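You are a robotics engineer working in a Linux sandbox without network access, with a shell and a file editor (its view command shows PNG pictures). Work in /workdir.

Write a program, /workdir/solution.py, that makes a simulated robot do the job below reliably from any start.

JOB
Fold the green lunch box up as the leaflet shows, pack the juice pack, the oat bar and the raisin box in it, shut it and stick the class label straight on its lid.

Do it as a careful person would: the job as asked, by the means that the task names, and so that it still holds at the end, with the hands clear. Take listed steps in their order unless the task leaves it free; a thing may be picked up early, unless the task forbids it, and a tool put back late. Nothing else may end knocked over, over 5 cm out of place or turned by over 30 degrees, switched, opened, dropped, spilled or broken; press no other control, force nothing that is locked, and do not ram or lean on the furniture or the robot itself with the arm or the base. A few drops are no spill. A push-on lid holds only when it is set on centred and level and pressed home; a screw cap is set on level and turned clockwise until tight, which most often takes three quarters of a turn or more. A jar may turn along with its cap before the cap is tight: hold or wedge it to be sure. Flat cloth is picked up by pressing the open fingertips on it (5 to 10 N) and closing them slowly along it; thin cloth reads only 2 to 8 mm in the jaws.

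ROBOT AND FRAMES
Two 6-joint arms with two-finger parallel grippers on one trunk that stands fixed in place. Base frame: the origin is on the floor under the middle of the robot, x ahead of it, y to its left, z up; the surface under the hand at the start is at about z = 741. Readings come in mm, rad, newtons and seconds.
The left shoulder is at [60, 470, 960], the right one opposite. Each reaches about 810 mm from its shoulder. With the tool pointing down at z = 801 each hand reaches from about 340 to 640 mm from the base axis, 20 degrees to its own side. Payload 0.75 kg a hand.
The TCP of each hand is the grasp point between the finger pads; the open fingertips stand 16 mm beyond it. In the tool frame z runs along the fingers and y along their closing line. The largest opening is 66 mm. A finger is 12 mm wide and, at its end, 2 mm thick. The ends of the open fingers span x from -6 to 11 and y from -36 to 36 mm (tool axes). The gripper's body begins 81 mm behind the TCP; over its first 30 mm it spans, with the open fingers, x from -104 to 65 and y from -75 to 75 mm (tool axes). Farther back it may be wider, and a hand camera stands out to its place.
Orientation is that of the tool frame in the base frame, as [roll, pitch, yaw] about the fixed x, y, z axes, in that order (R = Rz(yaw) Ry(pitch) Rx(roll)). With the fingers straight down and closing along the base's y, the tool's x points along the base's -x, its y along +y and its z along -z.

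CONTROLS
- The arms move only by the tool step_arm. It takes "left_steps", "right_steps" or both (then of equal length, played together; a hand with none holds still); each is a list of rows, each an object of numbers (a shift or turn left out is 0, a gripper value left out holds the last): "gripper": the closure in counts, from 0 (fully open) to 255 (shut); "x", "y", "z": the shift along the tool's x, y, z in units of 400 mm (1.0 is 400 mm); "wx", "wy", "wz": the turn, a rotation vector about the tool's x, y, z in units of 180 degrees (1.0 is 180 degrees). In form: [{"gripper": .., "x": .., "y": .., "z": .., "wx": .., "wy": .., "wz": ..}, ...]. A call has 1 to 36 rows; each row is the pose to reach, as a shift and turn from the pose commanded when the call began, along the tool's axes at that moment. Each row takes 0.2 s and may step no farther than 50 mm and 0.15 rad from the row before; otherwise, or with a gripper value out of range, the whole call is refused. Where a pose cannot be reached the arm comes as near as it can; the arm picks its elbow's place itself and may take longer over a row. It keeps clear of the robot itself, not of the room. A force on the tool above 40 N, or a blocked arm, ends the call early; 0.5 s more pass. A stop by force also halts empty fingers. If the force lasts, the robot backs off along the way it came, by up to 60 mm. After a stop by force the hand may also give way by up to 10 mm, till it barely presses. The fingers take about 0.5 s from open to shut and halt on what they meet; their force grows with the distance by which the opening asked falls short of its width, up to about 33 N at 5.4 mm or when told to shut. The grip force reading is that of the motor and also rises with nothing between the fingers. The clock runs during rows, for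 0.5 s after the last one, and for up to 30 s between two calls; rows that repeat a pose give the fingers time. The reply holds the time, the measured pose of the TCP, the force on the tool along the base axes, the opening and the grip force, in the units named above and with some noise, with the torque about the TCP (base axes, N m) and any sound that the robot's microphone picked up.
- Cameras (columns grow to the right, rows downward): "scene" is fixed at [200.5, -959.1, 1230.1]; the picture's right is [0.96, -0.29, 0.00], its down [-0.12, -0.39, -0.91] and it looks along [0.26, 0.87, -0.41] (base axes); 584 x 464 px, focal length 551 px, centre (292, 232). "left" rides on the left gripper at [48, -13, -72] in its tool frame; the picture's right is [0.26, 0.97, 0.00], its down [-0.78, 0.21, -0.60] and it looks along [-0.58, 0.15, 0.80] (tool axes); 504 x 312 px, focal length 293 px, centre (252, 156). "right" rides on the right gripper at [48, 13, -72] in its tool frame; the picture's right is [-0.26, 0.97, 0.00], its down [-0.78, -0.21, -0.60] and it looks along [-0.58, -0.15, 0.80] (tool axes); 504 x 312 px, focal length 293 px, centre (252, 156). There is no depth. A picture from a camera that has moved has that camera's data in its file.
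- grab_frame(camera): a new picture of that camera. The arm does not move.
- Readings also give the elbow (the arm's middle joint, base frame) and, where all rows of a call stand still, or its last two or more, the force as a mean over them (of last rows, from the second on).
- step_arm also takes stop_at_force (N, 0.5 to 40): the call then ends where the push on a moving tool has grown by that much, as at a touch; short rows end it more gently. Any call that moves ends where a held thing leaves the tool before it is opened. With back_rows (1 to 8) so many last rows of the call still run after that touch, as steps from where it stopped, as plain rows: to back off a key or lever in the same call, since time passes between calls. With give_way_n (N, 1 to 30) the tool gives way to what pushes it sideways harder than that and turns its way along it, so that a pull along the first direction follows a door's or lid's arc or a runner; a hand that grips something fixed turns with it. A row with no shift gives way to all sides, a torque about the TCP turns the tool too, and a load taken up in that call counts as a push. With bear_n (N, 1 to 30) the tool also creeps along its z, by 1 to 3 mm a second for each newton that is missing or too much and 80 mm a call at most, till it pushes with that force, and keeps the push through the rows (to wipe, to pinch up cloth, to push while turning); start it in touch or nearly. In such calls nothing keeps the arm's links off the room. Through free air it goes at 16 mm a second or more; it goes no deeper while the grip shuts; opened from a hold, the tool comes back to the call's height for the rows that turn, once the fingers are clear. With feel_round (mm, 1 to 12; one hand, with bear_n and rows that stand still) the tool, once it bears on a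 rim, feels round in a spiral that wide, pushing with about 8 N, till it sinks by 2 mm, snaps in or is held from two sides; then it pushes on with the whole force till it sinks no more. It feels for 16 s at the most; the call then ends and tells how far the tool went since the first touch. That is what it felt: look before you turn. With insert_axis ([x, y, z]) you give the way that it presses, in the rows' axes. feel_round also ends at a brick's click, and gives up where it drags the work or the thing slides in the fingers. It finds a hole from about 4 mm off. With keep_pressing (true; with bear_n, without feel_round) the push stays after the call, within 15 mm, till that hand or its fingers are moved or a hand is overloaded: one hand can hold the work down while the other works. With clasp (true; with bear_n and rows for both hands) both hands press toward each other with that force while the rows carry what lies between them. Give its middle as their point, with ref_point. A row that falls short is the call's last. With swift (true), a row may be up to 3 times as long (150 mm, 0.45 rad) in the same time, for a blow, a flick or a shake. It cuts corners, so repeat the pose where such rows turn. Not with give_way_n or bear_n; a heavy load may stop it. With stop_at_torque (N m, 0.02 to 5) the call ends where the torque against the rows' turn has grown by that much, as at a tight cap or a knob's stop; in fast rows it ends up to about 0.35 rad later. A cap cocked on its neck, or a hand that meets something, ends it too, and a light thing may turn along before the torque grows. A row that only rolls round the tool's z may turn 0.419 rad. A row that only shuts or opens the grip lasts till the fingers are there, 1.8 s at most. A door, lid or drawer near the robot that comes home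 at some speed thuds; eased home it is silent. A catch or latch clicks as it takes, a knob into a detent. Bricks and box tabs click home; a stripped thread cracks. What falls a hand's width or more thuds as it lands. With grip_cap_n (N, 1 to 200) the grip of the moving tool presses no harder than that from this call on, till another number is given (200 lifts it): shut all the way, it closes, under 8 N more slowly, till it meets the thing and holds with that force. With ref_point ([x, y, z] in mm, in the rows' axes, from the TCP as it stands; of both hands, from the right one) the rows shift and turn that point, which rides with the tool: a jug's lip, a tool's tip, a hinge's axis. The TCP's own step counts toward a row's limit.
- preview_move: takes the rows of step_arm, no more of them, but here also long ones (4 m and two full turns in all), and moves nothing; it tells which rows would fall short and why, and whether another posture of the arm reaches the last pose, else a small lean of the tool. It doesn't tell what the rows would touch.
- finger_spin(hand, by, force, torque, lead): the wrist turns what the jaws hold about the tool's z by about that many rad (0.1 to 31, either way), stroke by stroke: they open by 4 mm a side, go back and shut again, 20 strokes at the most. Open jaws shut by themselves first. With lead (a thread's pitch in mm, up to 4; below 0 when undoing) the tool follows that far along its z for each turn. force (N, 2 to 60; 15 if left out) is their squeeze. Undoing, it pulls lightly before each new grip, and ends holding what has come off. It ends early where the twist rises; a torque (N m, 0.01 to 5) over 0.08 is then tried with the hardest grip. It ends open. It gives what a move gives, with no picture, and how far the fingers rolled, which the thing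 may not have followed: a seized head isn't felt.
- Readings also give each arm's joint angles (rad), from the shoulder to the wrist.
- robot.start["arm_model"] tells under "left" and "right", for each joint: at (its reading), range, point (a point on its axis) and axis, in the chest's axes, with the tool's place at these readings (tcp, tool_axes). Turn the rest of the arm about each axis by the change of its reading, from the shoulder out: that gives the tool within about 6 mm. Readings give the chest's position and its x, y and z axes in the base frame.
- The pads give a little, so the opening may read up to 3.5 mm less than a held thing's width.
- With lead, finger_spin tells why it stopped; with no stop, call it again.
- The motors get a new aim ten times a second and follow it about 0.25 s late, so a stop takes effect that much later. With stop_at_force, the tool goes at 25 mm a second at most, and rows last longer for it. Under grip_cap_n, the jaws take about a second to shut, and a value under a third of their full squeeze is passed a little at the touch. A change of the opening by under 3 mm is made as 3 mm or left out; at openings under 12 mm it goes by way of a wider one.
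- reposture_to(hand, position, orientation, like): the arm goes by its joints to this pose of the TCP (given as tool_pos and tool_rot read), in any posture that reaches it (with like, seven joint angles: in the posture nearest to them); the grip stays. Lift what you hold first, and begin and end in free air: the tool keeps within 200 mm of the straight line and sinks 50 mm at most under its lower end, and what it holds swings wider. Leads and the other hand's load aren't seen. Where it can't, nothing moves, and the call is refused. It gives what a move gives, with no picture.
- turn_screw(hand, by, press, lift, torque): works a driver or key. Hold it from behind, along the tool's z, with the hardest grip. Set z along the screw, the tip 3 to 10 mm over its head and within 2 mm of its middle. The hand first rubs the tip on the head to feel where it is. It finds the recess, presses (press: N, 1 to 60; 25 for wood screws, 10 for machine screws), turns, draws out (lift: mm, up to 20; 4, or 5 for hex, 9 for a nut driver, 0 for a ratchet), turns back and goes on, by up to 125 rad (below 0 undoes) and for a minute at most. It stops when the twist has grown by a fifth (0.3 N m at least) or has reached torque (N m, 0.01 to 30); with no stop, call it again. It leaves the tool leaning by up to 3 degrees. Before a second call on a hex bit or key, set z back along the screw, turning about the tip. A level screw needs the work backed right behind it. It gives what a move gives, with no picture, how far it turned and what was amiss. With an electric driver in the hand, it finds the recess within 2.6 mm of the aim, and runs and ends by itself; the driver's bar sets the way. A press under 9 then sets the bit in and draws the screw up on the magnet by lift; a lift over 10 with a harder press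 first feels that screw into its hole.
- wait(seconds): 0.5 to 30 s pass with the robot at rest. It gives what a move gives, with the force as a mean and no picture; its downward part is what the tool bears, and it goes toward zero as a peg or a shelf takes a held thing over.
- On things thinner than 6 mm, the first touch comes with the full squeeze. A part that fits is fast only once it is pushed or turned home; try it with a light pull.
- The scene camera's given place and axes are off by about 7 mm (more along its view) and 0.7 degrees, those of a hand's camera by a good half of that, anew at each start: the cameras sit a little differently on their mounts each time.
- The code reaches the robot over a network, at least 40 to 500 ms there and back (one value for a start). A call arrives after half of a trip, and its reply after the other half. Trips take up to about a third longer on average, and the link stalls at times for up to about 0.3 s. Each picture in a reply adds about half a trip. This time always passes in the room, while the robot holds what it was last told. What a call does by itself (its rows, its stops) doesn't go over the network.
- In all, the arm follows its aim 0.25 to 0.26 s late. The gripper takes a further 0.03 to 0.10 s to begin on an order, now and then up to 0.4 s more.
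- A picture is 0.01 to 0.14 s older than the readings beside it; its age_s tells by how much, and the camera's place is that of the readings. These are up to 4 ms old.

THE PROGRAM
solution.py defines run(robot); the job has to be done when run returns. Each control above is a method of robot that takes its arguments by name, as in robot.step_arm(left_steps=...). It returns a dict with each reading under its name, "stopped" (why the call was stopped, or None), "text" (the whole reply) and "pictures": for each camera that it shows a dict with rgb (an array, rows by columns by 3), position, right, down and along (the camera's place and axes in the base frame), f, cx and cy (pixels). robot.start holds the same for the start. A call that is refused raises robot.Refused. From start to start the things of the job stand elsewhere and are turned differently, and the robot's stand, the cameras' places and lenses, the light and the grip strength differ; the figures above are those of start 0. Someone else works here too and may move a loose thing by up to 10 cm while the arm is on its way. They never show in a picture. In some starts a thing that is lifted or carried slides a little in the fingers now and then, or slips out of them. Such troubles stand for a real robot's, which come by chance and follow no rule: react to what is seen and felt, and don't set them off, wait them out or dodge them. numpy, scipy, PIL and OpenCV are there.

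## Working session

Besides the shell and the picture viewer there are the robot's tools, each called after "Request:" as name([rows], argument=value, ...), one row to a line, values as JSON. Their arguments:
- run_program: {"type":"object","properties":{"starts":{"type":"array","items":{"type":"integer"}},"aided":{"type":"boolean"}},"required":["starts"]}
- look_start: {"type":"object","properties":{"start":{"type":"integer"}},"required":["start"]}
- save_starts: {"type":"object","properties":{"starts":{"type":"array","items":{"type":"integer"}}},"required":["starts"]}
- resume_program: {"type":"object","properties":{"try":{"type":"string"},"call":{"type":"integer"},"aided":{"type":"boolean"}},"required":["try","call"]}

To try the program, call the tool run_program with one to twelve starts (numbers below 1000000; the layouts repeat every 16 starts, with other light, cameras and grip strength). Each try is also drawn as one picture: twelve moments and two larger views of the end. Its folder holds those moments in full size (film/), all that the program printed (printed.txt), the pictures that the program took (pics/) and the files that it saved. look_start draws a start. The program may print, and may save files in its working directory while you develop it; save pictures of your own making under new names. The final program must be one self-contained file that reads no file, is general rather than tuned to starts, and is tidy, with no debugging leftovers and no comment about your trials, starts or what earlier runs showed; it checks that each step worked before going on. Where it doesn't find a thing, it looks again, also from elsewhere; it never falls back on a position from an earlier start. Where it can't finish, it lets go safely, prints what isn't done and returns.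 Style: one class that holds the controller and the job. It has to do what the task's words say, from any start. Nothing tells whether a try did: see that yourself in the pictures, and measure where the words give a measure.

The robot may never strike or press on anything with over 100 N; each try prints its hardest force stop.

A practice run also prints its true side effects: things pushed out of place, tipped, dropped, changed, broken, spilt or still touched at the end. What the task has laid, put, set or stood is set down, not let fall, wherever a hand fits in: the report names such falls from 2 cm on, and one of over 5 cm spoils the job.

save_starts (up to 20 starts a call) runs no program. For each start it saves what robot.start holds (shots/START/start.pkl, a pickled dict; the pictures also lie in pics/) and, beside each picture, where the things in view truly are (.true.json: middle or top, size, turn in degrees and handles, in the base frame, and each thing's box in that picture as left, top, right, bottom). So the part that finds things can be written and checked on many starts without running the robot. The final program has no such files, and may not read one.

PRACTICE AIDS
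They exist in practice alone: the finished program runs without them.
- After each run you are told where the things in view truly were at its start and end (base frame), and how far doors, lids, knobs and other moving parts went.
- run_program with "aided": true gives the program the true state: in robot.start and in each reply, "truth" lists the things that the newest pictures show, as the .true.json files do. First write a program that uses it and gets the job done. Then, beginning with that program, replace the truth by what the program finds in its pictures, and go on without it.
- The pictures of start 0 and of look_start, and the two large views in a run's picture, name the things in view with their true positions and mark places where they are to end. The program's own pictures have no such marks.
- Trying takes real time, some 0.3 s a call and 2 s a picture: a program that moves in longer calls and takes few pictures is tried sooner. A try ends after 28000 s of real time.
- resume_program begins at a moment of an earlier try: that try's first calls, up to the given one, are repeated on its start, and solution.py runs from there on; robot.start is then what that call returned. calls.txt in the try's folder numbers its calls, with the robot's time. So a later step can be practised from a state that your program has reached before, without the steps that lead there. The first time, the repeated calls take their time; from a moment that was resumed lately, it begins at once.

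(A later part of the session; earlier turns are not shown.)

```bash
cd /workdir/dev; cat mock.py; cat core.py; head -30 /tmp/mo_1.txt | cut -c1-150
```

```text
# mock.py start... : runs solution.py's test on a kinematic stand-in (no physics, predictions are believed)
import sys,os,pickle,glob,json,time
D='/tmp/mock'+sys.argv[1]; os.makedirs(D,exist_ok=True); os.chdir(D)
def one(i):
    G={}; exec(compile(open(os.environ.get('SOL','/workdir/solution.py')).read(),'/workdir/solution.py','exec'),G); globals().update({k:v for k,v in G.items() if k not in('print','__builtins__')})
    J=G['LunchBoxJob']; T={}
    for f in glob.glob(f'/workdir/shots/{i}/pics/*.true.json'):
        for t in json.load(open(f))['things']: T[t['name']]=t
    TAB=[(-7,135),(31,279),(54,147),(14,157),(-1,120),(55,105),(12,164),(12,133),(52,226),(14,145),(54,136),(4,115),(15,194),(0,219),(-13,119),(12,211)]
    b0=[t for f in glob.glob(f'/workdir/shots/{i%16}/pics/*.true.json') for t in json.load(open(f))['things'] if t['name']=='green lunch box'][0]; b1=T['green lunch box']
    BENCH=shift(vec(*b1['centre'])-1.5*Z)@turn(Z,TAB[i%16][0]+b1['yaw']-b0['yaw'])@shift(-TAB[i%16][1]*X); G['BENCH']=BENCH
    class R:
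        class Refused(Exception): pass
        def __init__(s):
            s.start=pickle.load(open(f'/workdir/shots/{i}/start.pkl','rb')); s.start['truth']=list(T.values()); s.L=dict(s.start,text='t:',truth=[]); j=J(s); s.cmd=j.command; s.q=j.aim; s.pics=0
        def put(s,h):
            P=s.cmd[h]; s.L=dict(s.L,**{h+'_tool_pos':list(P[:3,3]),h+'_tool_rot':list(Rotation.from_matrix(P[:3,:3]).as_euler('xyz')),h+'_joint angles':np.insert(s.q[h]*JOINT_SIGN[h],2,0)}); return s.L
        def goto(s,h,P,near):
            s.cmd[h]=P; q=min((J.inverse(h,[P],b)[0] for b in(1,-1)),key=lambda q:norm(q-near)); s.q[h]=q-J.lag(q,0)
        def reposture_to(s,hand,position,orientation,like):
            P=shift(position);P[:3,:3]=Rotation.from_euler('xyz',orientation).as_matrix(); s.goto(hand,P,np.delete(like,2)*JOINT_SIGN[hand]); return s.put(hand)
        def step_arm(s,**k):
            for h in HANDS:
                B=s.cmd[h]
                for r in k.get(h+'_steps',[]):
                    P=B@shift(400*vec(r['x'],r['y'],r['z']))@turn(180*vec(r['wx'],r['wy'],r['wz']))
                    if max(norm(P[:3,3]-s.cmd[h][:3,3])/50,norm(turn_between(P,s.cmd[h]))/8.59)>1+2*k.get('swift',0): raise s.Refused('row too long')
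                    s.goto(h,P,s.q[h]); s.L['t']=round(s.L['t']+.2,1); s.L['text']='heard: click' if s.doing.startswith('lock') else 't:'; s.L[h+'_gripper_width']=max(8 if s.doing.startswith('lock') else next((v[0] for n,v in FOOD.items() if n in s.doing),s.min_w),66*(1-r['gripper']/255))
                s.put(h)
                p=apply(inv(BENCH),apply(J.links(h,s.q[h])[-1],TIP))
                if s.doing.startswith('feel') and p[2]<0 and p[0]>0 and p[1]>-640: s.L[h+'_joint angles']=np.insert(J.inverse(h,[shift(-p[2]*Z)@J.links(h,s.q[h])[-1]],1)[0]*JOINT_SIGN[h],2,0)
            return s.L
        min_w=2.2; doing=''
        def wait(s,**k): return s.L
        def grab_frame(s,camera): s.pics+=1; return dict(pictures=s.start['pictures'])
    def observe(s,views,*a,**k):
        s.quality=(1,1)
        if s.table is None: b=T['green lunch box']; s.state[:3]=vec(*b['centre'])-1.5*Z; s.state[YAW]=b['yaw']; s.got=1
        return True
    TH=pickle.load(open(f'/workdir/shots/{i}/things.pkl','rb'))
    def P(t): return shift(vec(*t['centre']))@turn(Z,t['yaw'])
    TH.update({n:(corners(*np.outer(FOOD[n],(-.5,.5))),P(T[n])) for n in FOOD},feeder=(np.vstack([FEEDER,LABEL]),P(T['class label'])))
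    seek=J.seek
    def seek2(s,n): s.had=dict(getattr(s,'had',{}),**s.things); seek(s,n)
    J.seek=seek2
    def give(s,n):
        if s.table is None: s.things[n]=SimpleNamespace(body=solid(TH[n][0],14),pose=TH[n][1])
        elif n not in s.things: s.things[n]=getattr(s,'had',{}).get(n) or SimpleNamespace(body=solid(TH[n][0],14),pose=TH[n][1])
        s.had=dict(getattr(s,'had',{}),**s.things); return True
    J.find_leaflet=lambda s,v:give(s,'leaflet'); J.find=lambda s,v,n,*a:give(s,n); J.glimpse=lambda s,v,n,*a:(1,s.footing() if n=='label' else s.had[n].pose if n in s.had else TH[n][1]); J.find_box=lambda s,v:s.observe(v)
    J.observe=observe; prep=J.prepare; cache={}
    J.prepare=lambda s,c,p: cache.get(c) or cache.setdefault(c,prep(s,c,p))
    r=R(); G['MOCK']=r
    if G['CKPT']:
        d=pickle.loads(zlib.decompress(base64.b85decode(G['CKPT']))); r.cmd=d['command']; r.q=d['aim']
        for h in HANDS: r.put(h)
        r.start=dict(r.L)
    t=time.time(); G['run'](r); o=open('out.txt').read().split('\n')
    print('START',i,'cpu',round(time.time()-t),'pics',r.pics); print('\n'.join(l for l in o if os.environ.get('V') or not l.startswith(('obs','  mv','  !'))))
for i in sys.argv[1:]: one(int(i))
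import glob,pickle,json,sys,time
SRC=''.join(open(f).read() for f in sorted(glob.glob('/workdir/dev/src/*.py')))
open('/tmp/core_all.py','w').write(SRC)
exec(compile(SRC,'/tmp/core_all.py','exec'))
np.set_printoptions(precision=2,suppress=True,linewidth=200)
def fake(start): return LunchBoxJob(SimpleNamespace(start=start))
def overlay(j,v,state=None,k=2):
    state=j.state if state is None else state
    im=cv2.resize(np.uint8(np.clip(v.rgb,0,255))[...,::-1],None,fx=k,fy=k,interpolation=cv2.INTER_CUBIC)
    P,u,n,w,_=j.edges(v,state,j.panels)
    if len(u):
        o,c=j.match(v,u,n,1)
        for a,oo,cc in zip(u,o,c): cv2.circle(im,tuple(map(int,np.round((a+.5)*k-.5))),1,(0,255,255) if cc>.2 and abs(oo)<2 else (0,0,255),-1)
    return im
def sheet(ims,cols,out='/tmp/m.png'):
    h=max(i.shape[0] for i in ims);w=max(i.shape[1] for i in ims)
    W=np.zeros((h*((len(ims)+cols-1)//cols),w*min(cols,len(ims)),3),np.uint8)
    for k,i in enumerate(ims): W[h*(k//cols):][:i.shape[0],w*(k%cols):][:,:i.shape[1]]=i
    cv2.imwrite(out,W)
def truth(i):
    T={}
    for f in glob.glob(f'/workdir/shots/{i}/pics/*.true.json'):
        for t in json.load(open(f))['things']: T[t['name']]=t
    return T
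class Replay:
    def __init__(s,name):
        s.dir=min(glob.glob(f'/workdir/runs/{name}*'),key=len); s.log=pickle.load(open(s.dir+'/log.pkl','rb')); s.j=fake(next(iter(s.log['pics'].values()))['reply']); s.j.workers=list(HANDS)
    def view(s,n,cam):
        e=s.log['pics'][n,cam]; s.j.reply=e['reply']
        F=sorted(glob.glob(s.dir+'/pics/*.png'),key=lambda f:int(f.split('/')[-1].split('_')[0])); K=[int(l.split()[0]) for l in open(s.dir+'/calls.txt') if 'grab_frame' in l]; f=F[K.index(n)-len(K)]; assert cam in f.split('/')[-1]
        return s.j.prepare(cam,dict(e['pic'],rgb=cv2.imread(f)[...,::-1]))
    def load(s,k):
        o=s.o=s.log['obs'][k]; j=s.j; j.state=o['state'].copy(); j.covariance=o['cov'].copy(); j.casts={c:list(x)*5 for c,x in o['casts'].items()}
        j.things={n:SimpleNamespace(body=solid(c),pose=p) for n,(c,p) in pickle.loads(o['things']).items()}
        return [s.view(*v) for v in o['views']]
    def at(s,mark):
        d=pickle.loads(s.log['ck'][mark]); s.j.__dict__.update(d); j=s.j
        for h in HANDS: j.reply=dict(j.reply,**{h+'_joint angles':np.insert(j.aim[h]*JOINT_SIGN[h],2,0)})
        return j
def why(j,st,hands=None,lim=-0.3):
    panels=j.cloud(j.box_bodies(without=st.moving))
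    for v in st.variants[:40]:
        poses,op=j.course(st.plan(**v))
        for hand in hands or j.ways_for(st)[0]:
            for b in(1,-1):
                qs=j.inverse(hand,poses,b); room=j.joint_room(qs)
                if room>lim:
                    other=HANDS[hand=='left']
                    O=dict({n:j.cloud([(t.body,t.pose)]) for n,t in j.things.items() if n not in st.touching},plate=j.cloud(j.room_bodies()[:1]),ped=j.cloud([(j.pedestal,shift(SHOULDER[hand]))]),arm=j.cloud(j.arm_bodies(other,PARKED,OPEN)))
                    g={n:min(j.gap(j.arm_bodies(hand,q,o),P) for q,o in zip(qs,op)) for n,P in O.items()}
                    m=np.minimum(qs-JOINT_LOW,JOINT_HIGH-qs).min(0)
                    print(*[x if isinstance(x,str) else np.round(x[:2,3] if np.ndim(x)==2 else x) for x in v.values()],hand,b,'room %.2f j%d'%(room,m.argmin()),{n:round(x) for n,x in g.items() if x<8},'clear %.0f'%min(j.clearance(hand,q,None,panels) for q in qs))
def mockat(i,mark='end'):
    j=fake(pickle.load(open(f'/workdir/shots/{i}/start.pkl','rb'))); j.__dict__.update(pickle.loads(pickle.load(open(f'/tmp/mock{i}/log.pkl','rb'))['ck'][mark]))
    for h in HANDS: j.reply=dict(j.reply,**{h+'_joint angles':np.insert(j.aim[h]*JOINT_SIGN[h],2,0)})
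    return j
def plan_view(j,extra=None,k=.35):
    im=np.full((int(1200*k),int(1900*k),3),255,np.uint8); f=lambda P:np.int32(np.c_[(950-P[:,1])*k,(1100-P[:,0])*k])
    cv2.polylines(im,[cv2.convexHull(f(np.array(j.on_table)))],True,(200,150,0))
    for b,p in j.room_bodies()+[(j.pedestal,shift(s)) for s in SHOULDER.values()]: cv2.polylines(im,[cv2.convexHull(f(apply(p,b.corners)))],True,(0,0,200))
    for b,p in j.box_bodies(): cv2.polylines(im,[cv2.convexHull(f(apply(p,b.corners)))],True,(0,140,0))
    if extra is not None:
        for u in f(extra): cv2.circle(im,tuple(map(int,u)),1,(0,0,0),-1)
    return im
START 1 cpu 74 pics 347
DO 54 t80 lift right front ear l 45 -12 1 @406 114 100 r496/146
  = 82 t91 w66.0 p0 box 0 0 0 0
DO 82 t93 drag box l 0 90 @406 114 100 r496/146
DO 96 t102 fold front l 65 60 1 @306 154 100 r400/152
  = 115 t118 w66.0 p0 box -57 -92 0 0
DO 115 t123 fold front l 140 62 -35 0 -1 @306 154 100 r400/152
  = 137 t139 w66.0 p0 box -57 -92 0 0
DO 137 t147 lift left back ear l 52 -12 1 @306 154 100 r400/152
  = 165 t160 w66.0 p0 box -57 -92 0 0
DO 165 t165 slide box l [82 87] 28 0 -1 @306 154 100 r400/152
DO 182 t188 fold back l 145 42 1 @306 114 -100 r433/-45
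  = 204 t212 w66.0 p0 box -17 98 -160 0
DO 204 t215 fold left front ear l 142 -5 1 @306 114 -100 r433/-45
  = 222 t236 w66.0 p0 box -17 98 -160 0
DO 222 t243 slide box l [82 87] -28 0 -1 @306 114 -100 r433/-45
DO 240 t266 fold right front ear l 142 10 -1 @346 134 90 r441/140
  = 258 t286 w66.0 p0 box -20 -60 10 0
DO 258 t288 fold right back ear l 120 45 -1 @346 134 90 r441/140
  = 276 t305 w66.0 p0 box -20 -60 10 0
DO 276 t308 fold right outer l 53 0 -1 @346 134 90 r441/140
  = 296 t325 w66.0 p0 box -20 -60 10 0
DO 296 t330 fold right outer l 94 6 0 -1 @346 134 90 r441/140
  = 314 t346 w66.0 p0 box -20 -60 10 0
DO 314 t348 slide box l [82 87] 28 0 1 @346 134 90 r441/140
DO 331 t367 fold left back ear l 120 45 1 @346 294 90 r336/122
  = 349 t385 w66.0 p0 box -180 -60 10 0
DO 349 t395 slide box l [82 87] -28 0 1 @346 294 90 r336/122
DO 367 t416 fold left outer l 53 -10 -1 @446 254 -50 r442/-21
  = 387 t432 w66.0 p0 box 82 -121 150 0
```

```bash
cd /workdir/dev; cat > /tmp/a.py <<'E'
exec(open('/workdir/dev/core.py').read())
ims=[]
for i in (1,3):
    j=mockat(i); print(i,j.workers,j.things['feeder'].pose[:3,3],bearing(j.things['feeder'].pose[:,0]),j.state[:4])
    T=truth(i); print(T['class label'])
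    for way in itertools.product(HANDS, (0, 25, -25, 45, -45, 60, -60), (1, -1)):
        st=j.peeling(*way); c=j.choose(st._replace(moving=j.panels))
        if c: print(way,'ok',c[3])
    ims.append(plan_view(j))
sheet(ims,2)
E
python3 /tmp/a.py
```

```text
1 ['left', 'right'] [277. 546. 822.] -69.0 [ 366.   154.   746.5 1690. ]
{'name': 'class label', 'centre': [277.0, 546.0, 822.0], 'size': [60.0, 80.0, 0.0], 'yaw': -69.0, 'tilt': 0, 'foot_top_z': [821.0, 822.0]}
3 ['left', 'right'] [263. 395. 816.] -63.0 [ 414.  -288.   740.5  731. ]
{'name': 'class label', 'centre': [263.0, 395.0, 816.0], 'size': [60.0, 80.0, 0.0], 'yaw': -63.0, 'tilt': 0, 'foot_top_z': [815.0, 816.0]}
('left', -60, -1) ok {'bend': 28}
```

View /tmp/m.png

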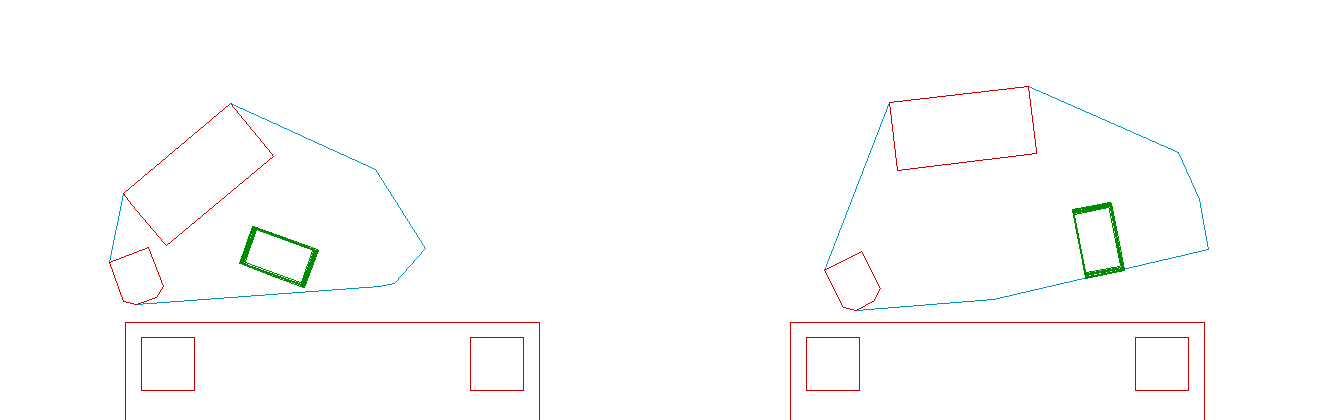

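```bash
cd /workdir; for d in $(ls -d runs/*_start1 runs/*_start3 | tail -8); do echo $d; grep -E "take label|stick label|The label|Not done" $d/out.txt | cut -c1-120; done; cat > /tmp/a.py <<'E'
exec(open('/workdir/dev/core.py').read())
j=mockat(1)
for way in itertools.product(['left'], (45, -45, 60, -60,75,-75), (1, -1)):
    st=j.peeling(*way); print(way); why(j,st._replace(moving=j.panels))
E
python3 /tmp/a.py; diff <(cat dev/src_v6/90_label.py) dev/src/90_label.py; diff dev/src_v6/20_world.py dev/src/20_world.py;  diff dev/src_v5/20_world.py dev/src/20_world.py; diff dev/src_v5/90_label.py dev/src/90_label.py
```

```text
runs/095_start1
runs/096_start1
runs/097_start1
runs/098_start1
runs/101_start1
Not done: folding the box
Not done: packing the juice pack
Not done: packing the raisin box
Not done: packing the oat bar
Not done: shutting the lid
Not done: sticking the label on
Not done: pressing the label down
runs/113_start1
DO 772 t1475 take label l 28 @441 171 -178 r484/-140
DO 795 t1531 stick label on l 28 180 @443 162 2 r492/40
The label lies on the lid, 1 degrees from straight.
runs/113_start3
Not done: sticking the label on
Not done: pressing the label down
runs/115_start3
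DO 713 t1721 take label l 38 @458 108 -164 r538/-121
DO 722 t1741 stick label on l 28 0 @458 107 -164 r538/-122
The label lies on the lid, 1 degrees from straight.
('left', 45, 1)
18 left 1 room 0.23 j2 {'plate': -16, 'ped': -16} clear 17
18 left -1 room 0.23 j2 {'plate': -16, 'ped': -16} clear 17
28 left 1 room 0.23 j2 {'plate': -16, 'ped': -16} clear 28
28 left -1 room 0.23 j2 {'plate': -16, 'ped': -16} clear 28
38 left 1 room 0.25 j2 {'plate': -15, 'ped': -18} clear 30
38 left -1 room 0.25 j2 {'plate': -15, 'ped': -18} clear 30
50 left 1 room 0.13 j5 {'plate': -13, 'ped': -14} clear 30
50 left -1 room 0.29 j2 {'plate': -13, 'ped': -14} clear 30
('left', 45, -1)
18 left 1 room 0.20 j2 {'plate': -16, 'ped': -12} clear 17
18 left -1 room 0.20 j2 {'plate': -16, 'ped': -12} clear 17
28 left 1 room 0.21 j2 {'plate': -16, 'ped': -7} clear 27
28 left -1 room 0.20 j5 {'plate': -16, 'ped': -7} clear 27
38 left 1 room 0.23 j2 {'plate': -16, 'ped': -7} clear 27
38 left -1 room 0.20 j5 {'plate': -16, 'ped': -7} clear 27
50 left 1 room 0.23 j2 {'plate': -13, 'ped': -7} clear 27
50 left -1 room 0.14 j5 {'plate': -13, 'ped': -7} clear 27
('left', -45, 1)
18 left 1 room 0.23 j2 {'plate': -11, 'ped': 7} clear 17
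18 left -1 room 0.23 j2 {'plate': -11, 'ped': 7} clear 17
28 left 1 room 0.24 j2 {'plate': -11, 'ped': 7} clear 28
28 left -1 room 0.24 j2 {'plate': -11, 'ped': 7} clear 28
38 left 1 room 0.25 j2 {'plate': -10, 'ped': 7} clear 27
38 left -1 room 0.25 j2 {'plate': -10, 'ped': 7} clear 27
50 left 1 room 0.25 j2 {'plate': -6, 'ped': 7} clear 27
50 left -1 room 0.15 j5 {'plate': -6, 'ped': 7} clear 27
('left', -45, -1)
18 left 1 room 0.28 j2 {'plate': -13, 'ped': -18} clear 17
18 left -1 room 0.28 j2 {'plate': -13, 'ped': -18} clear 17
28 left 1 room 0.27 j2 {'plate': -10, 'ped': -13} clear 28
28 left -1 room 0.27 j2 {'plate': -10, 'ped': -13} clear 28
38 left 1 room 0.29 j2 {'plate': -9, 'ped': -8} clear 30
38 left -1 room 0.29 j2 {'plate': -9, 'ped': -8} clear 30
50 left 1 room 0.14 j5 {'plate': -6, 'ped': 8} clear 30
50 left -1 room 0.33 j2 {'plate': -6, 'ped': 8} clear 30
('left', 60, 1)
18 left 1 room 0.41 j5 {'plate': -11, 'ped': 3} clear 10
18 left -1 room 0.29 j4 {'plate': -11, 'ped': 3} clear 10
28 left 1 room 0.41 j2 {'plate': -12, 'ped': 3} clear 18
28 left -1 room 0.29 j4 {'plate': -12, 'ped': 3} clear 18
38 left 1 room 0.41 j5 {'plate': -12} clear 28
38 left -1 room 0.29 j4 {'plate': -12} clear 28
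50 left 1 room 0.21 j5 {'plate': -12} clear 30
50 left -1 room 0.27 j4 {'plate': -12} clear 30
('left', 60, -1)
18 left 1 room 0.35 j2 {'plate': -11, 'ped': 1} clear 11
18 left -1 room 0.28 j4 {'plate': -11, 'ped': 1} clear 11
28 left 1 room 0.35 j2 {'plate': -12, 'ped': 3} clear 19
28 left -1 room 0.29 j4 {'plate': -12, 'ped': 3} clear 19
38 left 1 room 0.35 j2 {'plate': -12, 'ped': 3} clear 27
38 left -1 room 0.29 j4 {'plate': -12, 'ped': 3} clear 27
50 left 1 room 0.35 j2 {'plate': -12, 'ped': 3} clear 27
50 left -1 room 0.21 j5 {'plate': -12, 'ped': 3} clear 27
('left', -60, 1)
18 left 1 room 0.38 j2 {'plate': -3} clear 11
18 left -1 room 0.26 j4 {'plate': -3} clear 11
28 left 1 room 0.38 j2 {'plate': 6} clear 19
28 left -1 room 0.27 j4 {'plate': 6} clear 19
38 left 1 room 0.38 j2 {'plate': 4} clear 28
38 left -1 room 0.27 j4 {'plate': 4} clear 28
50 left 1 room 0.38 j2 {'plate': 4} clear 28
50 left -1 room 0.21 j5 {'plate': 4} clear 28
('left', -60, -1)
18 left 1 room 0.44 j5 {'plate': -2, 'ped': -3} clear 10
18 left -1 room 0.26 j4 {'plate': -2, 'ped': -3} clear 10
28 left 1 room 0.44 j5 {'plate': 7, 'ped': 2} clear 18
28 left -1 room 0.27 j4 {'plate': 7, 'ped': 2} clear 18
38 left 1 room 0.44 j5 {'plate': 4} clear 28
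38 left -1 room 0.26 j4 {'plate': 4} clear 28
50 left 1 room 0.20 j5 {'plate': 5} clear 30
50 left -1 room 0.25 j4 {'plate': 5} clear 30
('left', 75, 1)
18 left 1 room 0.45 j1 {'plate': -4} clear 3
18 left -1 room 0.15 j4 {'plate': -4} clear 3
28 left 1 room 0.48 j1 {'plate': -4} clear 8
28 left -1 room 0.14 j4 {'plate': -4} clear 8
38 left 1 room 0.51 j1 {'plate': -4} clear 14
38 left -1 room 0.13 j4 {'plate': -4} clear 14
50 left 1 room 0.26 j5 {'plate': -2} clear 23
50 left -1 room 0.11 j4 {'plate': -2} clear 23
('left', 75, -1)
18 left 1 room 0.44 j1 {'plate': -9} clear 4
18 left -1 room 0.15 j4 {'plate': -9} clear 4
28 left 1 room 0.47 j1 {'plate': -10} clear 8
28 left -1 room 0.14 j4 {'plate': -10} clear 8
38 left 1 room 0.48 j2 {'plate': -8} clear 12
38 left -1 room 0.13 j4 {'plate': -8} clear 12
50 left 1 room 0.48 j2 {'plate': -5} clear 4
50 left -1 room 0.12 j4 {'plate': -5} clear 4
('left', -75, 1)
18 left 1 room 0.44 j1 {} clear 4
18 left -1 room 0.12 j4 {} clear 4
28 left 1 room 0.46 j1 {} clear 8
28 left -1 room 0.12 j4 {} clear 8
38 left 1 room 0.48 j1 {} clear 12
38 left -1 room 0.11 j4 {} clear 12
50 left 1 room 0.47 j4 {} clear 4
50 left -1 room 0.09 j4 {} clear 4
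('left', -75, -1)
18 left 1 room 0.44 j1 {'plate': 1} clear 3
18 left -1 room 0.12 j4 {'plate': 1} clear 3
28 left 1 room 0.47 j1 {} clear 8
28 left -1 room 0.12 j4 {} clear 8
38 left 1 room 0.48 j4 {} clear 14
38 left -1 room 0.10 j4 {} clear 14
50 left 1 room 0.25 j5 {} clear 23
50 left -1 room 0.08 j4 {} clear 23
13c13
<         self.plate = solid(corners((-100, 172), (-592, 592), (790, 836)), 18)
---
>         self.plate = solid(corners((-100, 180), (-592, 592), (775, 836)), 18)
```

```bash
cd /workdir; cat > /tmp/a.py <<'E'
exec(open('/workdir/dev/core.py').read())
seen=set()
for i in range(48):
    t=truth(i).get('class label')
    if not t: continue
    c=vec(*t['centre']); h=LunchBoxJob.nearest_hand(c); d=c-SHOULDER[h]
    k=(round(c[0]/5),round(c[1]/5))
    if k in seen: continue
    seen.add(k); print(i,c,t['yaw'],h,'r%.0f'%norm(d[:2]),end=' | ')
print()
j=mockat(1)
plate=j.cloud(j.room_bodies()[:1]); F=j.things['feeder']; feed=apply(F.pose,solid(FEEDER,4).cloud)
for way in itertools.product(['left'], (-45,-60,-66,-72), (1, -1)):
  for bend in (28,38,50):
    st=j.peeling(*way); legs=st.plan(bend); W=sum(legs.values(),[])
    qs=j.inverse('left',[p for p,_ in W],1)
    print(way,bend,[round(j.gap(j.arm_bodies('left',q,o),plate)) for q,(_,o) in zip(qs,W)],[round(j.gap(j.finger_bodies(p,o),feed)) for p,o in W], np.argmin([min(j.gap([j.arm_bodies('left',q,o)[k]],plate) for q,(_,o) in zip(qs,W)) for k in range(8)]))
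E
python3 /tmp/a.py
```

```text
0 [629. 252. 816.] -122.0 left r609 | 1 [277. 546. 822.] -69.0 left r230 | 2 [176. 714. 818.] -53.0 left r270 | 3 [263. 395. 816.] -63.0 left r216 | 4 [623. 246. 818.] -86.0 left r606 | 5 [126. 790. 819.] -24.0 left r327 | 6 [399. 368. 814.] -76.0 left r354 | 7 [281. 350. 814.] -56.0 left r251 | 8 [126. 695. 816.] -65.0 left r234 | 9 [421. 343. 819.] -42.0 left r383 | 10 [ 19. 917. 817.] -7.0 left r449 | 11 [521. 297. 809.] -50.0 left r492 | 12 [435. 546. 811.] -91.0 left r383 | 13 [493. 400. 809.] -64.0 left r439 | 14 [774. 368. 814.] -118.0 left r721 | 15 [296. 337. 821.] -73.0 left r271 | 18 [530. 372. 815.] -98.0 left r480 | 21 [141. 721. 823.] -24.0 left r264 | 22 [132. 709. 823.] -31.0 left r250 | 23 [ 751. -509.  818.] -146.0 right r692 | 26 [337. 435. 809.] -52.0 left r279 | 27 [621. 303. 823.] -50.0 left r585 | 30 [598. 250. 822.] -118.0 left r581 | 31 [418. 470. 813.] -73.0 left r358 | 34 [430. 363. 813.] -98.0 left r385 | 40 [511. 490. 806.] -110.0 left r451 | 42 [387. 443. 814.] -52.0 left r328 | 44 [422. 388. 825.] -91.0 left r371 | 45 [544. 301. 817.] -64.0 left r513 | 46 [666. 338. 809.] -118.0 left r620 | 
('left', -45, 1) 28 [30, -11, -10, -4, -8, -10, -10, 13] [30, 27, 14, 6, 5, 9, 22, 30] 1
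('left', -45, 1) 38 [30, -1, -9, -4, -10, -9, -1, 30] [30, 27, 9, 6, 6, 9, 22, 30] 1
('left', -45, 1) 50 [30, 17, -1, 3, -6, -1, 11, 30] [30, 24, 8, 7, 6, 9, 25, 30] 1
('left', -45, -1) 28 [30, -10, -9, -4, -7, -10, -9, 13] [30, 29, 15, 6, 6, 9, 22, 30] 1
('left', -45, -1) 38 [30, -1, -8, -3, -9, -8, -1, 30] [30, 28, 9, 6, 6, 9, 23, 30] 1
('left', -45, -1) 50 [30, 17, -1, 4, -6, -1, 11, 30] [30, 26, 8, 6, 5, 9, 25, 30] 1
('left', -60, 1) 28 [30, 10, 6, 9, 6, 8, 6, 15] [30, 24, 10, 6, 5, 9, 21, 30] 0
('left', -60, 1) 38 [30, 10, 9, 12, 6, 6, 4, 30] [30, 24, 8, 6, 5, 9, 23, 30] 1
('left', -60, 1) 50 [30, 22, 13, 15, 4, 6, 13, 30] [30, 22, 7, 6, 4, 9, 25, 30] 1
('left', -60, -1) 28 [30, 10, 10, 13, 9, 9, 7, 15] [30, 25, 10, 6, 5, 9, 21, 30] 1
('left', -60, -1) 38 [30, 10, 10, 13, 6, 7, 4, 30] [30, 25, 8, 6, 5, 9, 24, 30] 1
('left', -60, -1) 50 [30, 22, 13, 16, 5, 6, 13, 30] [30, 24, 7, 6, 3, 9, 27, 30] 1
('left', -66, 1) 28 [30, 18, 10, 11, 6, 13, 14, 15] [30, 23, 9, 6, 5, 9, 21, 30] 0
('left', -66, 1) 38 [30, 17, 18, 19, 11, 11, 10, 30] [30, 23, 8, 6, 4, 9, 24, 30] 1
('left', -66, 1) 50 [30, 24, 20, 19, 10, 8, 14, 30] [30, 21, 7, 7, 3, 9, 26, 30] 1
('left', -66, -1) 28 [30, 19, 16, 16, 15, 17, 15, 15] [30, 22, 9, 5, 2, 6, 18, 30] 1
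('left', -66, -1) 38 [30, 17, 18, 20, 12, 12, 11, 30] [30, 22, 8, 6, 1, 6, 21, 30] 1
('left', -66, -1) 50 [30, 24, 20, 20, 11, 9, 14, 30] [30, 21, 7, 6, 0, 6, 24, 30] 1
('left', -72, 1) 28 [30, 28, 19, 19, 13, 13, 21, 22] [30, 19, 9, 5, 2, 6, 17, 30] 0
('left', -72, 1) 38 [30, 25, 26, 28, 20, 17, 18, 30] [30, 19, 8, 6, 1, 6, 20, 30] 1
('left', -72, 1) 50 [30, 26, 26, 25, 13, 15, 15, 30] [30, 19, 7, 6, -1, 5, 23, 30] 1
('left', -72, -1) 28 [30, 29, 20, 18, 15, 22, 22, 23] [30, 17, 9, 2, -2, 2, 13, 30] 3
('left', -72, -1) 38 [30, 25, 30, 30, 21, 17, 19, 30] [30, 18, 7, 3, -4, 3, 16, 30] 1
('left', -72, -1) 50 [30, 26, 27, 26, 14, 16, 15, 30] [30, 17, 6, 5, -5, 1, 19, 30] 1
```

```bash
cd /workdir/dev; cat ed.py; cat > _e.py <<'E'
from ed import *
rep("(0, 25, -25, 45, -45, 60, -60), (1, -1))","(0, 25, -25, 45, -45, 60, -60, 66, -66, 72, -72), (1, -1))")
E
python3 _e.py; cat > /tmp/a.py <<'E'
exec(open('/workdir/dev/core.py').read())
for i in map(int,sys.argv[1:]):
    j=mockat(i); j.load=None
    ways=[w for w in itertools.product(HANDS, (0, 25, -25, 45, -45, 60, -60,66,-66,72,-72), (1, -1)) if j.choose(j.peeling(*w)._replace(moving=j.panels))]
    print(i,[w[1:] for w in ways])
    room=j.cloud(j.room_bodies() + [(j.pedestal, shift(place)) for place in SHOULDER.values()]); distance=j.room_map(room)
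    places=corners(range(100,900,30),range(-700,900,30),range(0,180,15))
    moves=standing(places,j.state[TABLE])@inv(j.footing())
    lee=np.minimum(distance(moves, thinned(j.cloud(j.box_bodies()), 18)), j.overlap(moves @ j.footing(), j.panels['floor'].body.corners) + 30)
    places,moves=places[lee>15],moves[lee>15]
    R=np.array([j.room_for(j.sticking(*w)._replace(after=j.peeling(*w)),moves,distance) for w in ways])
    print('  ',[int((R.max(0)[places[:,2]==a]>.05).sum()) for a in range(0,180,15)])
E
python3 /tmp/a.py 1 3 8 7 15 22 14 0 23
```

```text
import re,glob
def F(n): return glob.glob(f'/workdir/dev/src/{n}*.py')[0]
def sub(n,a,b):
    s=open(F(n)).read(); assert s.count(a)==1,(s.count(a),a); open(F(n),'w').write(s.replace(a,b))
def put(n,text):
    "replace (or append) whole methods"
    for m in re.split(r'(?m)(?<!@staticmethod\n)^(?=    (?:@staticmethod|def ))',text.strip('\n')+'\n'):
        if not m.strip(): continue
        name=re.search(r'def (\w+)',m).group(1); m=m.rstrip('\n')+'\n\n'
        for f in sorted(glob.glob('/workdir/dev/src/*.py')):
            s=open(f).read(); k=find(name,s)
            if k: open(f,'w').write(s[:k.start()]+m+s[k.end():]); break
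        else: open(F(n),'a').write(m)
def find(name,s): return re.search(r'(?ms)^(    @staticmethod\n)?    def %s\(.*?(?=^    (?:@|def |# ----)|^\S|\Z)'%name,s)
def drop(*names):
    for name in names:
        for f in glob.glob('/workdir/dev/src/*.py'):
            s=open(f).read(); k=find(name,s)
            if k: open(f,'w').write(s[:k.start()]+s[k.end():])
if __name__=='__main__':
    import sys
    for name in sys.argv[1:]:
        for f in glob.glob('/workdir/dev/src/*.py'):
            k=find(name,open(f).read())
            if k: print(k.group(0),end='')
def rep(a,b):
    "replace unique text anywhere"
    hits=[f for f in glob.glob('/workdir/dev/src/*.py') if a in open(f).read()]
    assert len(hits)==1 and open(hits[0]).read().count(a)==1,(hits,a)
    s=open(hits[0]).read(); open(hits[0],'w').write(s.replace(a,b))
1 [(-66, 1), (-66, -1), (-72, 1), (-72, -1)]
   [0, 0, 0, 6, 15, 36, 65, 92, 103, 111, 99, 89]
3 [(-60, -1), (-66, 1), (-66, -1), (-72, 1), (-72, -1)]
   [0, 0, 0, 3, 22, 50, 89, 110, 98, 90, 77, 58]
8 [(0, -1), (25, 1), (25, -1), (45, 1), (45, -1), (60, 1), (60, -1), (66, 1), (66, -1), (72, 1), (72, -1)]
   [75, 72, 72, 82, 76, 79, 79, 84, 87, 101, 100, 96]
7 [(-45, 1), (-45, -1), (-60, 1), (-60, -1), (-66, 1), (-66, -1), (-72, 1), (-72, -1)]
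   [64, 64, 54, 45, 43, 49, 65, 102, 107, 96, 92, 84]
15 [(-60, 1), (-60, -1), (-66, 1), (-66, -1), (-72, 1), (-72, -1)]
   [25, 18, 11, 6, 10, 32, 64, 78, 87, 92, 79, 58]
22 [(25, 1), (25, -1), (45, 1), (45, -1), (60, 1), (60, -1), (66, 1), (66, -1), (72, 1), (72, -1)]
   [129, 122, 117, 106, 106, 119, 123, 126, 122, 130, 138, 136]
14 [(0, 1), (0, -1), (-25, 1), (-25, -1), (-45, 1), (-45, -1)]
   [9, 10, 8, 3, 0, 0, 0, 0, 8, 22, 33, 26]
0 [(0, 1), (0, -1), (25, 1), (25, -1), (-25, 1), (-25, -1), (45, 1), (45, -1), (-45, 1), (-45, -1), (-60, 1), (-60, -1), (-66, 1), (-66, -1), (-72, 1), (-72, -1)]
   [24, 20, 15, 22, 29, 34, 39, 53, 62, 69, 52, 41]
23 [(-25, 1), (-25, -1), (-60, 1), (-60, -1), (-66, 1), (-66, -1), (-72, 1), (-72, -1)]
   [32, 33, 31, 24, 36, 31, 28, 27, 21, 31, 37, 45]
```

```bash
cd /workdir/dev; cat > _e.py <<'E'
from ed import *
rep('''class Slipped(Setback):''','''class NoRoom(Setback):
    """There is no place for the box at which a stroke can be made."""


class Slipped(Setback):''')
rep("raise Setback(f'there is no room to","raise NoRoom(f'there is no room to")
rep("        self.packed = {}\n","        self.packed = {}\n        self.label_across = False\n")
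put('90','''
    def label_place(self, end):
        """Where the label goes, clear of the print on the lid."""
        x, yaw = (23, 90) if self.label_across else (13, 0)
        return self.footing() @ shift(vec(x, 0, LID_TOP)) @ turn(Z, yaw + end)

    def label(self):
        """The shut box cannot be turned. If the hand cannot lay the label along one edge of the lid, it lays it along the other."""
        if self.tries['stick the label on'] and self.check_label():
            return
        self.seek('feeder')
        ways = itertools.product(HANDS, (0, 25, -25, 45, -45, 60, -60, 66, -66, 72, -72), (1, -1))
        try:
            if not self.carry([(self.peeling(*way), partial(self.sticking, *way)) for way in ways]):
                raise Setback('the label is out of reach')
        except NoRoom:
            self.label_across = not self.label_across
            raise
''')
E
python3 _e.py; sed -i "s/'middle','on_table')/'middle','on_table','label_across')/" harness.py
python3 - <<'E'
s=open('/workdir/dev/harness.py').read()
s=s.replace("    handpics=False\n    def items","""    def peeling(s,*w):
        r=super().peeling(*w)
        def act(legs,**v): print('  way',w); r.act(legs,**v)
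        return r._replace(act=act)
    handpics=False\n    def items""")
open('/workdir/dev/harness.py','w').write(s)
E
sed -i 's/Setback|Error|FAIL/Setback|Error|out of reach|FAIL/' sum.sh
python3 build.py < std.py; ./mall.sh 1 3; grep -E "way|Setback|Not done|label" /tmp/mo_1.txt /tmp/mo_3.txt
```

```text
1:39/9/0 3:48/9/3 
/tmp/mo_1.txt:DO 717 t827 take label l 38 @366 154 -110 r440/-64
/tmp/mo_1.txt:  way ('left', -66, 1)
/tmp/mo_1.txt:DO 728 t839 stick label on l 28 0 @366 154 -110 r440/-64
/tmp/mo_1.txt:The label lies on the lid, 0 degrees from straight.
/tmp/mo_1.txt:DO 744 t854 press label down l 0 0 @366 154 -110 r440/-64
/tmp/mo_3.txt:Setback in sticking the label on: there is no room to stick the label on
/tmp/mo_3.txt:DO 788 t881 take label l 28 @354 -88 11 r631/73
/tmp/mo_3.txt:  way ('left', -60, -1)
/tmp/mo_3.txt:DO 800 t898 stick label on l 28 0 @354 -88 11 r631/73
/tmp/mo_3.txt:The label lies on the lid, 0 degrees from straight.
/tmp/mo_3.txt:DO 817 t924 press label down r 0 0 @354 -88 11 r482/-41
```

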